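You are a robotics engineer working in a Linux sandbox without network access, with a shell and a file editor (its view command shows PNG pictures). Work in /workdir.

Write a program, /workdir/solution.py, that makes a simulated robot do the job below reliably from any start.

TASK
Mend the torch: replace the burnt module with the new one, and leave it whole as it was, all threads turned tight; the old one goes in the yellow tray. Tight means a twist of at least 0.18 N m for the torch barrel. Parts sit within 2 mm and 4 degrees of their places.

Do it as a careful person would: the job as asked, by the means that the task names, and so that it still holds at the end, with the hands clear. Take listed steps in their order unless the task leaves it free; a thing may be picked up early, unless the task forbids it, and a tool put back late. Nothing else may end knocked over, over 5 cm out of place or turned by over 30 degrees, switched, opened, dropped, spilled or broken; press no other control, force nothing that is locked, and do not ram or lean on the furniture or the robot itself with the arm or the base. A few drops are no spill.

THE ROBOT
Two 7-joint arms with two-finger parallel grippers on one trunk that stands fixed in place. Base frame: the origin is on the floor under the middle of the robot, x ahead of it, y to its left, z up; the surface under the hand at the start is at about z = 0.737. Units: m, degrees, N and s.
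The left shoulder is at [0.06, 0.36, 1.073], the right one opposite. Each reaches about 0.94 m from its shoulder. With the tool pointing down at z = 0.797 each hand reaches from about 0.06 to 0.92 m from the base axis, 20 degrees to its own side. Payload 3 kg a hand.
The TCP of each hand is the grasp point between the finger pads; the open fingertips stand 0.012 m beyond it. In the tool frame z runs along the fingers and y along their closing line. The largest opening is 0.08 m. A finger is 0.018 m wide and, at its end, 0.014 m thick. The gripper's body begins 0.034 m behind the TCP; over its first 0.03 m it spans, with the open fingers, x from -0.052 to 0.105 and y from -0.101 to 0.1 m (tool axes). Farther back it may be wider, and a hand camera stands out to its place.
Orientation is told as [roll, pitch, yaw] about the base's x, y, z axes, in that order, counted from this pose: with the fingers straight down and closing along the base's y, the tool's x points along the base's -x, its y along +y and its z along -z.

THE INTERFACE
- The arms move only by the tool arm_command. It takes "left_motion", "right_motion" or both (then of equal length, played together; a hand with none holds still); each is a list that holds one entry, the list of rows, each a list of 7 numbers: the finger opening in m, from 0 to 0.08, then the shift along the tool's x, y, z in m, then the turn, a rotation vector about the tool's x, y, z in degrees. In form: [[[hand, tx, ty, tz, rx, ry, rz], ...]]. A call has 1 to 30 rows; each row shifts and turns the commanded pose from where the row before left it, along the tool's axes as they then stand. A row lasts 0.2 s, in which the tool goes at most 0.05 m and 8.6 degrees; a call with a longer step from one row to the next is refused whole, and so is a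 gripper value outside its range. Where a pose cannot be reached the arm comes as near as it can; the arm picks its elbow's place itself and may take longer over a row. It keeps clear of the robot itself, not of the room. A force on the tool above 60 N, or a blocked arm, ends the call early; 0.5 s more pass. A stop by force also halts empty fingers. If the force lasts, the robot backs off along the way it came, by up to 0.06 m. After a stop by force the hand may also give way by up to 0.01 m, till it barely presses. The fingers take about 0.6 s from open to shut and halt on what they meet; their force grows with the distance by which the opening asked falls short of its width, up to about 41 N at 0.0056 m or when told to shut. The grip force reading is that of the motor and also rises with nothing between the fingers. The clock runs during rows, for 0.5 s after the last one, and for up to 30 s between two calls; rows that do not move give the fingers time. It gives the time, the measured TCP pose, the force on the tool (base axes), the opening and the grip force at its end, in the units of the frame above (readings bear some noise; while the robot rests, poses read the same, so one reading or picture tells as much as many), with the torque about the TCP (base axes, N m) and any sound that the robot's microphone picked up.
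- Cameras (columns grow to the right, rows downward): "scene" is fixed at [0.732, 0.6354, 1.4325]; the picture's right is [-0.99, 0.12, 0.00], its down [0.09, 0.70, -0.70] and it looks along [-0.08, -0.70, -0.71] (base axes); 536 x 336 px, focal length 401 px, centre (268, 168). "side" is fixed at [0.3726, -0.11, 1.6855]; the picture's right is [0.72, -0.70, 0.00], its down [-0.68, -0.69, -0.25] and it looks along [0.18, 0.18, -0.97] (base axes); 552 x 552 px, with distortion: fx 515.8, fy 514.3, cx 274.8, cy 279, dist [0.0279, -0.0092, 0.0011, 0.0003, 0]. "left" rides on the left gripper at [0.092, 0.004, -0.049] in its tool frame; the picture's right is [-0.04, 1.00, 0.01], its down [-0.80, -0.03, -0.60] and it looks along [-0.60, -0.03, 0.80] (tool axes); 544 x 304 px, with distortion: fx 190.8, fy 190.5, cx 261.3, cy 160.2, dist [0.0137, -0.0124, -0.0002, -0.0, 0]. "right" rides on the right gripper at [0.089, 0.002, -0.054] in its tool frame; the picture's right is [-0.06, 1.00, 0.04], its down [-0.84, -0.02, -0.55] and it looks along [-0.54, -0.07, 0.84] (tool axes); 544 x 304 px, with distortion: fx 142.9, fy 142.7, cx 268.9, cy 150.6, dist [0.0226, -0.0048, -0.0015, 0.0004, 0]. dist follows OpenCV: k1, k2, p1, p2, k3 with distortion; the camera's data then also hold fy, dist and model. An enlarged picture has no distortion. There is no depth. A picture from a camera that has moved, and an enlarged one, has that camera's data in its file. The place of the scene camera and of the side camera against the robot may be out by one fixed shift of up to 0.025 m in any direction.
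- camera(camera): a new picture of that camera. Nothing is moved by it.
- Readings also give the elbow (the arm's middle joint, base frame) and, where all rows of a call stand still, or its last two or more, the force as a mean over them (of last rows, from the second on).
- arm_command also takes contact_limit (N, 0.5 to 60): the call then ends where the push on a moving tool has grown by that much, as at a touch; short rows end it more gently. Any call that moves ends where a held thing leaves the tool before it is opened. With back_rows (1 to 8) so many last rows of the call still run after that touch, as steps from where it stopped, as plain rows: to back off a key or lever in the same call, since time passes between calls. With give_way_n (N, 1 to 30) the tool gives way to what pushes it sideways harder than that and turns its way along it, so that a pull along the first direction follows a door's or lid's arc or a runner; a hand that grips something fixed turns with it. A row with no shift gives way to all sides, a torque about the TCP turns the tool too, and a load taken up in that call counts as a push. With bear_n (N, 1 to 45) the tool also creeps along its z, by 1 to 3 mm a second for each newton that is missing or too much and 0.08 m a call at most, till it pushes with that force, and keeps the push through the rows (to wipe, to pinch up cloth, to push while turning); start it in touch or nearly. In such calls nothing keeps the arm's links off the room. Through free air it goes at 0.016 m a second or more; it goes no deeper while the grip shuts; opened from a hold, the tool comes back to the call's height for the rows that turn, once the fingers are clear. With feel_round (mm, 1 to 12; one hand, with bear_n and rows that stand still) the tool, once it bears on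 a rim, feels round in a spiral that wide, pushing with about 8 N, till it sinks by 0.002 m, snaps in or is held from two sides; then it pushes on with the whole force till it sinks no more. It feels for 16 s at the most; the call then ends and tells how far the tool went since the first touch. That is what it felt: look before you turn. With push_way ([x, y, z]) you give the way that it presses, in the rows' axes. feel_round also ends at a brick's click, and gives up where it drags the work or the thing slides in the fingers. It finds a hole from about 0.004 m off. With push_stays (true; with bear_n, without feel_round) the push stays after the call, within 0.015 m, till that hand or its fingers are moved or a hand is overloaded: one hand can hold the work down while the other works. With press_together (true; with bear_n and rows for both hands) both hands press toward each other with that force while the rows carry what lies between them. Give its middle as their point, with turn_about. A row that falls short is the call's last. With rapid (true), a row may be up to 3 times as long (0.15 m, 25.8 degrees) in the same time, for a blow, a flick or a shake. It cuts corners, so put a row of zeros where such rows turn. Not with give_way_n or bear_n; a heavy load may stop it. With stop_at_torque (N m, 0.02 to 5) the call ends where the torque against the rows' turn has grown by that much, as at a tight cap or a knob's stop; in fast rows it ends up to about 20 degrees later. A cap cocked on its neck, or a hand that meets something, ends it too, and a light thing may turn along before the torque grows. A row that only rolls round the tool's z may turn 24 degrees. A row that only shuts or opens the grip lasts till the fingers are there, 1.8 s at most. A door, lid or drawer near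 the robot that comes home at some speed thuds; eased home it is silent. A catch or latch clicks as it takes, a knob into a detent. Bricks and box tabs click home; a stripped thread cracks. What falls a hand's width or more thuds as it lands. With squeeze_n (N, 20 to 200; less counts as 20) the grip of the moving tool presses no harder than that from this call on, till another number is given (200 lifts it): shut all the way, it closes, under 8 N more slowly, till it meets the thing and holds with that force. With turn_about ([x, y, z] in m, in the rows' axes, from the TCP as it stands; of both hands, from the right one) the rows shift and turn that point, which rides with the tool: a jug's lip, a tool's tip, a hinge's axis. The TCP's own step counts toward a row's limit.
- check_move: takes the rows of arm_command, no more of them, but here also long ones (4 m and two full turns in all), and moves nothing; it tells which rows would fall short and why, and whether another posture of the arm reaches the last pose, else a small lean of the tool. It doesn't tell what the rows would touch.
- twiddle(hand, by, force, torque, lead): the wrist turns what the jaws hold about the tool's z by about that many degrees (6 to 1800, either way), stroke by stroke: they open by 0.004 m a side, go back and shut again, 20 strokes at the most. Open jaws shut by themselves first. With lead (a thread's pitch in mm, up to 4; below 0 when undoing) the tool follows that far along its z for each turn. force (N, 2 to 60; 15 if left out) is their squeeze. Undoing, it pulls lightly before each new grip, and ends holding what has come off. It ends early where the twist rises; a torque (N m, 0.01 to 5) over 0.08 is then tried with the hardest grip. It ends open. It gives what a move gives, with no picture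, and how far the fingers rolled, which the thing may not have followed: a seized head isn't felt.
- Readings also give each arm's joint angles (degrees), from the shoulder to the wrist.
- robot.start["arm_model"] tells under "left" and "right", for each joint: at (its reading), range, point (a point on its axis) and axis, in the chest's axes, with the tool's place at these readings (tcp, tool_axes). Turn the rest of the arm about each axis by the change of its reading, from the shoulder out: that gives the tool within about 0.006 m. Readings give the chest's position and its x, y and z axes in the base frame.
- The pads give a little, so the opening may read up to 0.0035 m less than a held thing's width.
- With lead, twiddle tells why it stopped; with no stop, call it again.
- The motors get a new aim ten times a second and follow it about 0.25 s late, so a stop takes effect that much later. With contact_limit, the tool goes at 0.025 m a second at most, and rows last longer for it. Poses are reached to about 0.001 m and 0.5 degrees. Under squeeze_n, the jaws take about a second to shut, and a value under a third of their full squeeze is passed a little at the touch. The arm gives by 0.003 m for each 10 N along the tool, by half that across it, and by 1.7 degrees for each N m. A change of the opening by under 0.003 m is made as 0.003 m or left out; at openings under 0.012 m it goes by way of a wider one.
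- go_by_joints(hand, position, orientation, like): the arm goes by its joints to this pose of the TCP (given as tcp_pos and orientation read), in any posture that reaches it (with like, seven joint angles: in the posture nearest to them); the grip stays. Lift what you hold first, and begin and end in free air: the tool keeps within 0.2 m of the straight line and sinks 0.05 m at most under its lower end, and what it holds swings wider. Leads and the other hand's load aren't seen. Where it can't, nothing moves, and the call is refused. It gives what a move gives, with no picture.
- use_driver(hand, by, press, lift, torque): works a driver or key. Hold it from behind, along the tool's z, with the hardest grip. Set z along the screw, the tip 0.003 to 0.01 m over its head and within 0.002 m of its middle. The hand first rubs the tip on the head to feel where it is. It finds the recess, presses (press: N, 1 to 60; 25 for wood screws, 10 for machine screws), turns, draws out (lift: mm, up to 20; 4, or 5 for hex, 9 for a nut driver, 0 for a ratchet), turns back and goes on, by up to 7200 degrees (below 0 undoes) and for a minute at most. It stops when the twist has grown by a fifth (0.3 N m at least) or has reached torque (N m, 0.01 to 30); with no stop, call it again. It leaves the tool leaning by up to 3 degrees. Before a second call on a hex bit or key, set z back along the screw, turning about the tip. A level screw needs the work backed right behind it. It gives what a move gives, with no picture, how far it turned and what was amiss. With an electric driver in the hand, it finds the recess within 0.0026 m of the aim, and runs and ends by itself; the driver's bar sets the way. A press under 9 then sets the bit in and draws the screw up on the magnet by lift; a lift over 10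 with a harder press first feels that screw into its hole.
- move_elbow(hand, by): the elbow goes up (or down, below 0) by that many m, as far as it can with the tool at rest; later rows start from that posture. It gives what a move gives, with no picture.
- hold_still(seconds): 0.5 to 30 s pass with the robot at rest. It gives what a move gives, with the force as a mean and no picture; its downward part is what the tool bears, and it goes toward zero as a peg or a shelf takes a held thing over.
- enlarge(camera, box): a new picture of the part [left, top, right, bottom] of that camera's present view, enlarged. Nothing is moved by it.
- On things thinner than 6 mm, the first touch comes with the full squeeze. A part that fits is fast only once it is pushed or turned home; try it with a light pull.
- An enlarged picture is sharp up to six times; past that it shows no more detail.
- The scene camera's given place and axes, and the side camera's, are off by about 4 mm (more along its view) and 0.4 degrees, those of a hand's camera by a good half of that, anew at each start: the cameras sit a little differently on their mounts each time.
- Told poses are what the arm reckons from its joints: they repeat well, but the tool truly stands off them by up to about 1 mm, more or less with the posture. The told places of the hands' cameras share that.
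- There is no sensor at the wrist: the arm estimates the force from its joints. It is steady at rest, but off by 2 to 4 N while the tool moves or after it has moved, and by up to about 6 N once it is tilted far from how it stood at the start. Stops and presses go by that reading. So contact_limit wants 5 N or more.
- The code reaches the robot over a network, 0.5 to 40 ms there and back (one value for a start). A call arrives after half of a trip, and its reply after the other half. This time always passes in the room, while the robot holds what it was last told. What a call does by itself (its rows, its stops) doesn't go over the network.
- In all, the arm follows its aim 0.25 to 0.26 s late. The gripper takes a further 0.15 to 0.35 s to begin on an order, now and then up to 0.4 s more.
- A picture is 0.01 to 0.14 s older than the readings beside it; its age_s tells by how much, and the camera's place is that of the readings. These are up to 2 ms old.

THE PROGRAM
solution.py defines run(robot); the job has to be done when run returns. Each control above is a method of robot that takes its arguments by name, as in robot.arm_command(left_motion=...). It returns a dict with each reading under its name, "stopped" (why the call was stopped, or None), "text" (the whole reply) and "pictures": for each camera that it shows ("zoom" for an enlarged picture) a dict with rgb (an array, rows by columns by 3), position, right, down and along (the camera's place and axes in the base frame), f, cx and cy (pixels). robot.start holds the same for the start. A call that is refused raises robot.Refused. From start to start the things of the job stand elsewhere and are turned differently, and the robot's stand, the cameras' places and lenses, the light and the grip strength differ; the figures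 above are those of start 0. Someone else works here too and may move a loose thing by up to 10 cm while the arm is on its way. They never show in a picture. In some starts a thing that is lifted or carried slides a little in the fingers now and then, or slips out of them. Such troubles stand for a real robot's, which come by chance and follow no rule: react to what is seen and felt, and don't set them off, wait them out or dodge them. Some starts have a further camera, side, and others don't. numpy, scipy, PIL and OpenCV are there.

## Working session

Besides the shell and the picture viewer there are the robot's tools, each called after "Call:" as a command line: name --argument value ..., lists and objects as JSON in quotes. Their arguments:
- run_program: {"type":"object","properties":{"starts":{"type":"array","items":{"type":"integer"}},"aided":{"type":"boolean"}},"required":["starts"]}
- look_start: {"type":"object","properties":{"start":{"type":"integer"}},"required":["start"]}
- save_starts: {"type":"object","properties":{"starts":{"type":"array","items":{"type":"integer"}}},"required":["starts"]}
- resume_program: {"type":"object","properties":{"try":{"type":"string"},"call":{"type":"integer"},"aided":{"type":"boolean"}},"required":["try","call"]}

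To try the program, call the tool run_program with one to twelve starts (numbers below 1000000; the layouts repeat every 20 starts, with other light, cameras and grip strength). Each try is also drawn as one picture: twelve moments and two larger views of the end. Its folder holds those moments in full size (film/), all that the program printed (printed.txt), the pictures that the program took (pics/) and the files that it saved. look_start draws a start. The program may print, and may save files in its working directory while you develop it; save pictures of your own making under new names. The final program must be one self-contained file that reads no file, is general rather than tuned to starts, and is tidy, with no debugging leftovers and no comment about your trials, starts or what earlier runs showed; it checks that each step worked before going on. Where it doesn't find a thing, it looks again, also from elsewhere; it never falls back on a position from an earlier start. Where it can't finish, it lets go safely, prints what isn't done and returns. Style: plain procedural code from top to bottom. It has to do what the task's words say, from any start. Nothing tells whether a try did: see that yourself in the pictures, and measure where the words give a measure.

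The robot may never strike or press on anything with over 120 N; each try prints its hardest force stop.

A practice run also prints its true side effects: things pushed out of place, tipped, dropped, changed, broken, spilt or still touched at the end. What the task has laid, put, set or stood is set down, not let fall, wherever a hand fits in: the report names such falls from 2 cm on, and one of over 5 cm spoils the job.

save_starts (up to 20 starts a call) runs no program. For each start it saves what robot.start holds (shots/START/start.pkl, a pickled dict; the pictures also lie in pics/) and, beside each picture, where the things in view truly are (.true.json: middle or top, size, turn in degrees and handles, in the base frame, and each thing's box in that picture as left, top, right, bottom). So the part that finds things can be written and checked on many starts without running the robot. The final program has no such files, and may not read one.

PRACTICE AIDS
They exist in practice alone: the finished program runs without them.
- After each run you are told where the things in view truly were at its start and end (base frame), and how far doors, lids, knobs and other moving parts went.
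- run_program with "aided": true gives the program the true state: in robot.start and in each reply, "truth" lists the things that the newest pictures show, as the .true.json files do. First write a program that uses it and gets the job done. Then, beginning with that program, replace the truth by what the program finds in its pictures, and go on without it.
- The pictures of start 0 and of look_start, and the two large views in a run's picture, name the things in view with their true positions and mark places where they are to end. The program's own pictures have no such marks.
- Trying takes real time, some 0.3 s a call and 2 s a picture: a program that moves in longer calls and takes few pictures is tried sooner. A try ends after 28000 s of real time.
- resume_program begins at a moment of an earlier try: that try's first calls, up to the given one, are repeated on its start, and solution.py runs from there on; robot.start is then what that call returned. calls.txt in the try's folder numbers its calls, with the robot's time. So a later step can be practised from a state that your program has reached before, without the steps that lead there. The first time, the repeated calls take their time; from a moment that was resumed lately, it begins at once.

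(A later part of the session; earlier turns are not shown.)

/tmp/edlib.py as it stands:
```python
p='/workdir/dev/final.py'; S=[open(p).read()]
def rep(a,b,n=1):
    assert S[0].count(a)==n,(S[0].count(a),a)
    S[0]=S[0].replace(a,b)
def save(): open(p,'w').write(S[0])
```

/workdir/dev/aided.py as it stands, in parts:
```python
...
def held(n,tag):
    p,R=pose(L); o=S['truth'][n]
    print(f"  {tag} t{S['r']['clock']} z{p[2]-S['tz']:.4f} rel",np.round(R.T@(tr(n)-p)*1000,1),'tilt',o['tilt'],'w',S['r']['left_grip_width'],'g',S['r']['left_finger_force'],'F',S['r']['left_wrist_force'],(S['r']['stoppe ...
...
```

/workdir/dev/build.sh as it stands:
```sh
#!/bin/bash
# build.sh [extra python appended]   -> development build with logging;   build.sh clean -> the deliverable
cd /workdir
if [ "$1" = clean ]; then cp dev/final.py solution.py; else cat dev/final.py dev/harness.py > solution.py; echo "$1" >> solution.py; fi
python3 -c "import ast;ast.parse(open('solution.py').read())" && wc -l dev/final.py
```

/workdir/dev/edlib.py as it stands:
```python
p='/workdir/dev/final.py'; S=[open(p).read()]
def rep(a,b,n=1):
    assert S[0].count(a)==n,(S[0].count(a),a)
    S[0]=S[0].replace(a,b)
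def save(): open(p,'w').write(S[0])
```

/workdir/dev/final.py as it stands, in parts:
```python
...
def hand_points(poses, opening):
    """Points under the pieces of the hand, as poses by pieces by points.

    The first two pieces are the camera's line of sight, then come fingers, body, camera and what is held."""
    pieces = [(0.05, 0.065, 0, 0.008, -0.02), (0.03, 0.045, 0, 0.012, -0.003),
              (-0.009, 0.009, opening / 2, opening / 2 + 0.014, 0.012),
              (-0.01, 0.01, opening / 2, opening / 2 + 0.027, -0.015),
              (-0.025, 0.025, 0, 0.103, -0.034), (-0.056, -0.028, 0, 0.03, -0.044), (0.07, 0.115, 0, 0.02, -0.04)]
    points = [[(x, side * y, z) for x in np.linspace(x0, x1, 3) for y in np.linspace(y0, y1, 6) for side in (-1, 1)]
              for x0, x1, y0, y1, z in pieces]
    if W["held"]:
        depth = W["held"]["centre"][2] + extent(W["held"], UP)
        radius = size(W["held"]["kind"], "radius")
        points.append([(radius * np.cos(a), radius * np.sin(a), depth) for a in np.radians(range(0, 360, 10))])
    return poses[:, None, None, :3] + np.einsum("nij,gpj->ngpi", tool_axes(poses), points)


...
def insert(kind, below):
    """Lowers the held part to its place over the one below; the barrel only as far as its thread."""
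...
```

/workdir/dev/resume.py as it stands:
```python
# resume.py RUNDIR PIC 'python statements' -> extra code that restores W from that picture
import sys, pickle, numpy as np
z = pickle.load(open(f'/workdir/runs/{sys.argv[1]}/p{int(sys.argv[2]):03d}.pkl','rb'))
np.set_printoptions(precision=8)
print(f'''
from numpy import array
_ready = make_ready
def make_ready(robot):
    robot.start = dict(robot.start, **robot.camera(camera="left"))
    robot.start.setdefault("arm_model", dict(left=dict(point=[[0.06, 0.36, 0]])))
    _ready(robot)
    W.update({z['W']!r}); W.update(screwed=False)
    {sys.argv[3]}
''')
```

Call:
resume_program --try "033_start47" --call 188 --aided true

```text
start 47: the program crashed; ended at 248 s after 0 calls; force stops 0; side effects: none; picture: runs/035_start47/film.png
truly, at the start (base frame, m): new module middle [0.644, -0.107, 0.762], turned 35.0 degrees; torch reflector middle [0.684, 0.092, 0.829], turned -97.0 degrees; torch lens middle [0.684, 0.091, 0.847], turned -97.0 degrees; torch barrel middle [0.684, 0.091, 0.824], turned -97.0 degrees; yellow tray top [0.554, -0.093, 0.751], turned 86.0 degrees; tumbler middle [0.558, 0.177, 0.793], turned 6.0 degrees; yellow tray middle [0.554, -0.093, 0.758], turned 86.0 degrees; torch case middle [0.684, 0.091, 0.778], turned -97.0 degrees; flat brown box lid flap middle [0.629, -0.292, 0.748], turned to 0.0 degrees (shut 90.0, open 0.0); wire middle [0.652, 0.491, 0.838], turned to 0.0 degrees (shut 0.0, open 80.0); flat brown box left lid wing middle [0.511, -0.369, 0.748], turned to 0.0 degrees (shut 90.0, open 0.0); red lock peg middle [0.652, 0.463, 0.768], turned -97.0 degrees; wire middle [0.655, 0.519, 0.838], turned to 0.0 degrees (shut 0.0, open 80.0); flat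 brown box lid middle [0.619, -0.385, 0.748], turned to 0.0 degrees (shut 90.0, open 0.0); thick yellow wire middle [0.654, 0.491, 0.777], turned -97.0 degrees; wire middle [0.659, 0.546, 0.838], turned to 0.0 degrees (shut 0.0, open 80.0)
truly, at the end (base frame, m): new module middle [0.644, -0.107, 0.762], turned 35.0 degrees; torch reflector middle [0.661, 0.08, 0.826], turned -90.0 degrees; torch lens middle [0.569, -0.014, 0.756], turned -161.0 degrees; torch barrel middle [0.684, 0.252, 0.779], turned 9.0 degrees; burnt module middle [0.677, 0.088, 0.814], turned -83.0 degrees; yellow tray top [0.554, -0.093, 0.751], turned 86.0 degrees; tumbler middle [0.558, 0.177, 0.793], turned 6.0 degrees; yellow tray middle [0.554, -0.093, 0.758], turned 86.0 degrees; torch case middle [0.683, 0.091, 0.778], turned -97.0 degrees; leaflet middle [0.851, 0.03, 0.879], turned -91.0 degrees; flat brown box lid flap middle [0.629, -0.292, 0.748], turned to 0.0 degrees (shut 90.0, open 0.0); flat brown box left side middle [0.478, -0.571, 0.748], turned to 0.0 degrees (shut 90.0, open 0.0); flat brown box left front ear middle [0.466, -0.676, 0.748], turned to -0.0 degrees (shut 90.0, open 0.0); flat brown box left back ear middle [0.49, -0.469, 0.748], turned to 0.0 degrees (shut 90.0, open 0.0); flat brown box left lid wing middle [0.511, -0.369, 0.748], turned to 0.0 degrees (shut 90.0, open 0.0); flat brown box middle [0.595, -0.584, 0.748], turned -7.0 degrees
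truly, parts that move: flat brown box lid flap turns from 90 (shut) to 0 (open) degrees: 0 at the start, 0 to 0 on the way, 0 at the end; wire turns from 0 (shut) to 80 (open) degrees: 0 at the start, 0 to 0 on the way, 0 at the end; flat brown box left lid wing turns from 90 (shut) to 0 (open) degrees: 0 at the start, 0 to 0 on the way, 0 at the end; wire turns from 0 (shut) to 80 (open) degrees: 0 at the start, 0 to 0 on the way, 0 at the end; flat brown box lid turns from 90 (shut) to 0 (open) degrees: 0 at the start, 0 to 0 on the way, 0 at the end; wire turns from 0 (shut) to 80 (open) degrees: 0 at the start, 0 to 0 on the way, 0 at the end; flat brown box left side turns from 90 (shut) to 0 (open) degrees: 0 at the start, 0 to 0 on the way, 0 at the end; flat brown box left front ear turns from 90 (shut) to 0 (open) degrees: -0 at the start, -0 to -0 on the way, -0 at the end
Traceback (most recent call last):
  File "solution.py", line 1170, in run
    _H['log'] = open('log.txt', 'w'); rb = _Robot(robot); seed = int(abs(sum(robot.start['left_joint angles'] + robot.start['left_tcp_pos'])) * 1e4 + robot.start['pictures']['left']['f'] * 100)
                                                                                                                                                      ~~~~~~~~~~~~~~~~~~~~~~~^^^^^^^^
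KeyError: 'left'
```

```bash
cd /workdir && sed -i "s/robot.start\['pictures'\]\['left'\]\['f'\]/robot.start['pictures'].get('left', {'f': 0})['f']/" dev/harness.py && dev/build.sh "$(python3 dev/resume.py 033_start47 41 'W.update(held=None); PARTS.update({"burnt module": at_home("burnt module")})')"
```

```text
1096 dev/final.py
```

Call:
resume_program --try "033_start47" --call 188 --aided true

```text
start 47: the program ran to its end; ended at 1070 s after 454 calls; force stops 0; side effects: none; picture: runs/036_start47/film.png
truly, at the start (base frame, m): new module middle [0.644, -0.107, 0.762], turned 35.0 degrees; torch reflector middle [0.684, 0.092, 0.829], turned -97.0 degrees; torch lens middle [0.684, 0.091, 0.847], turned -97.0 degrees; torch barrel middle [0.684, 0.091, 0.824], turned -97.0 degrees; yellow tray top [0.554, -0.093, 0.751], turned 86.0 degrees; tumbler middle [0.558, 0.177, 0.793], turned 6.0 degrees; yellow tray middle [0.554, -0.093, 0.758], turned 86.0 degrees; torch case middle [0.684, 0.091, 0.778], turned -97.0 degrees; flat brown box lid flap middle [0.629, -0.292, 0.748], turned to 0.0 degrees (shut 90.0, open 0.0); wire middle [0.652, 0.491, 0.838], turned to 0.0 degrees (shut 0.0, open 80.0); flat brown box left lid wing middle [0.511, -0.369, 0.748], turned to 0.0 degrees (shut 90.0, open 0.0); red lock peg middle [0.652, 0.463, 0.768], turned -97.0 degrees; wire middle [0.655, 0.519, 0.838], turned to 0.0 degrees (shut 0.0, open 80.0); flat brown box lid middle [0.619, -0.385, 0.748], turned to 0.0 degrees (shut 90.0, open 0.0); thick yellow wire middle [0.654, 0.491, 0.777], turned -97.0 degrees; wire middle [0.659, 0.546, 0.838], turned to 0.0 degrees (shut 0.0, open 80.0)
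truly, at the end (base frame, m): new module middle [0.683, 0.091, 0.809], turned 34.0 degrees; torch reflector middle [0.683, 0.091, 0.829], turned -139.0 degrees; torch lens middle [0.683, 0.092, 0.847], turned -92.0 degrees; torch barrel middle [0.684, 0.091, 0.824], turned -80.0 degrees; burnt module middle [0.544, -0.095, 0.766], turned -90.0 degrees; yellow tray top [0.554, -0.093, 0.751], turned 86.0 degrees; leaflet middle [0.851, 0.03, 0.879], turned -91.0 degrees; torch case middle [0.684, 0.091, 0.778], turned -96.0 degrees; tumbler middle [0.557, 0.176, 0.793], turned 6.0 degrees; flat brown box left side middle [0.478, -0.571, 0.748], turned to 0.0 degrees (shut 90.0, open 0.0); flat brown box left front ear middle [0.466, -0.676, 0.748], turned to -0.0 degrees (shut 90.0, open 0.0); flat brown box left back ear middle [0.49, -0.469, 0.748], turned to 0.0 degrees (shut 90.0, open 0.0); yellow tray middle [0.554, -0.093, 0.758], turned 86.0 degrees; flat brown box middle [0.595, -0.584, 0.748], turned -7.0 degrees; flat brown box left lid wing middle [0.511, -0.369, 0.748], turned to 0.0 degrees (shut 90.0, open 0.0)
truly, parts that move: flat brown box lid flap turns from 90 (shut) to 0 (open) degrees: 0 at the start, 0 to 0 on the way, 0 at the end; wire turns from 0 (shut) to 80 (open) degrees: 0 at the start, 0 to 0 on the way, 0 at the end; flat brown box left lid wing turns from 90 (shut) to 0 (open) degrees: 0 at the start, 0 to 0 on the way, 0 at the end; wire turns from 0 (shut) to 80 (open) degrees: 0 at the start, 0 to 0 on the way, 0 at the end; flat brown box lid turns from 90 (shut) to 0 (open) degrees: 0 at the start, 0 to 0 on the way, 0 at the end; wire turns from 0 (shut) to 80 (open) degrees: 0 at the start, 0 to 0 on the way, 0 at the end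; flat brown box left side turns from 90 (shut) to 0 (open) degrees: 0 at the start, 0 to 0 on the way, 0 at the end; flat brown box left front ear turns from 90 (shut) to 0 (open) degrees: -0 at the start, -0 to -0 on the way, -0 at the end
Trouble: something lies on the place that was free
The torch is mended and the burnt module is in the tray.
```

```bash
cd /workdir && grep -n "look_round" runs/036_start47/log.txt; awk '/look_round/{c++} c==1' runs/036_start47/log.txt | grep -v "tilt 1[67][0-9]" | cut -c1-170 | sed -n 1,36p
```

```text
78: 195  616.2 p075 look_round ['barrel', 'lens', 'reflector', 'new module', 'burnt module'] (124s)
109: 289  745.6 p103 look_round ['barrel', 'lens', 'new module', 'reflector', 'burnt module'] (10s)
 195  616.2 p075 look_round ['barrel', 'lens', 'reflector', 'new module', 'burnt module'] (124s)
 197  616.2 p075 best_pose reflector [662.0 80.0 84.0] [0.0 0.0 26.0] unreach 2 
 199  624.1 p076 measure v1 a1 reflector sup 0.91 at [661.8 80.4 80.3] tilt 52.2 | err [0.8 0.4 1.8] true tilt 52 
 201  626.4 p077 measure v1 a1 reflector sup 0.93 at [661.8 80.3 79.6] tilt 51.9 | err [0.8 0.3 1.1] true tilt 52 
 202  628.6 p077 shut_on reflector dw -0.8 
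 204  630.7 p078 measure v1 a1 HELD reflector sup 0.88 at [662.1 80.0 108.2] tilt 51.8 | err [0.1 0.0 0.7] true tilt 52 
 204  630.7 p078 measure v1 a7 HELD reflector sup 0.88 at [662.1 80.1 108.2] tilt 51.9 | err [0.1 0.1 0.7] true tilt 52 
 204  630.7 p078 check_hold in hand [-0.6 0.2 5.1] lean 52.1 
 206  630.7 p078 best_pose reflector [585.0 328.0 19.0] [0.0 50.0 -80.0] unreach 2 
 208  638.9 p078 move carry top 320 end 62 
 209  638.9 p079 measure v1 a1 HELD reflector sup 0.89 at [583.7 332.7 58.2] tilt 2.7 | err [0.7 -0.3 -0.3] true tilt 2 
 209  638.9 p079 measure v1 a7 HELD reflector sup 0.89 at [583.7 332.6 58.2] tilt 3.0 | err [0.7 -0.4 -0.4] true tilt 2 
 209  638.9 p079 check_hold in hand [-0.4 0.1 5.0] lean 52.4 
 213  644.8 p079 lower high 16.7 F [-0.1, -1.7, -2.4] 
 213  644.8 p079 PRINT Trouble: something lies on the place that was free
 216  645.5 p079 best_pose reflector [560.0 49.0 35.0] [0.0 50.0 -100.0] unreach 2 
 219  659.2 p079 move carry top 348 end 78 
 252  687.0 p088 find_tray {'centre': array([ 0.555, -0.095]), 'yaw': 0, 'support': np.float64(0.939929965515726)} true [[0.554, -0.093, 0.758], 86.0] 
 259  698.1 p091 measure v3 a1 barrel sup 0.69 at [684.5 251.7 32.9] tilt 0.1 | err [0.5 0.7 1.3] true tilt 0 
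 267  711.2 p094 measure v3 a1 lens sup 0.73 at [569.8 -14.4 9.9] tilt 0.0 | err [-0.2 0.6 1.4] true tilt 0 
 275  722.8 p097 measure v3 a1 new module sup 0.84 at [644.6 -107.0 15.5] tilt 0.1 | err [0.6 -0.0 1.0] true tilt 0 
 275  722.8 p097 sweep reflector 31005x1 [557.0 59.0 15.0]:0.91 [562.0 64.0 15.0]:0.70 [562.0 54.0 15.0]:0.68 [554.0 67.0 15.0]:0.61 
 283  735.4 p100 measure v3 a1 reflector sup 0.87 at [557.7 59.5 14.6] tilt 0.1 | err [0.7 0.5 0.1] true tilt 0 
 283  735.4 p100 sweep burnt module 30763x1 [682.0 89.0 60.0]:0.67 [684.0 92.0 67.0]:0.64 [687.0 94.0 57.0]:0.61 [679.0 89.0 75.0]:0.59 
 289  745.6 p103 measure v3 a1 burnt module sup 0.41 at [672.5 84.8 65.3] tilt 2.7 | err [-4.5 -3.2 -1.2] true tilt 57 
 289  745.6 p103 measure v3 a300 burnt module sup 0.79 at [677.5 87.7 67.8] tilt 56.5 home [-6.7 -4.1 5.6] | err [0.5 -0.3 1.3] true tilt 57 (5s)
 289  745.6 p103 measure v3 a1 burnt module sup 0.68 at [680.9 89.4 65.4] tilt 123.7 home [-3.3 -2.4 3.1] | err [3.9 1.4 -1.2] true tilt 57 
```

```bash
cd /workdir && python3 - <<'E'
import sys; sys.path.insert(0,'/workdir/dev')
from edlib import *
rep('''then come fingers, body, camera and what is held."""''','''then come fingers, body, camera, wrist and what is held."""''')
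rep('''              (-0.025, 0.025, 0, 0.103, -0.034), (-0.056, -0.028, 0, 0.03, -0.044), (0.07, 0.115, 0, 0.02, -0.04)]
''','''              (-0.025, 0.025, 0, 0.103, -0.034), (0.07, 0.115, 0, 0.02, -0.04),
              *((-0.056, -0.028, 0, 0.03, z) for z in (-0.044, -0.09, -0.14, -0.19))]
''')
save()
E
dev/build.sh
```

```text
1097 dev/final.py
```

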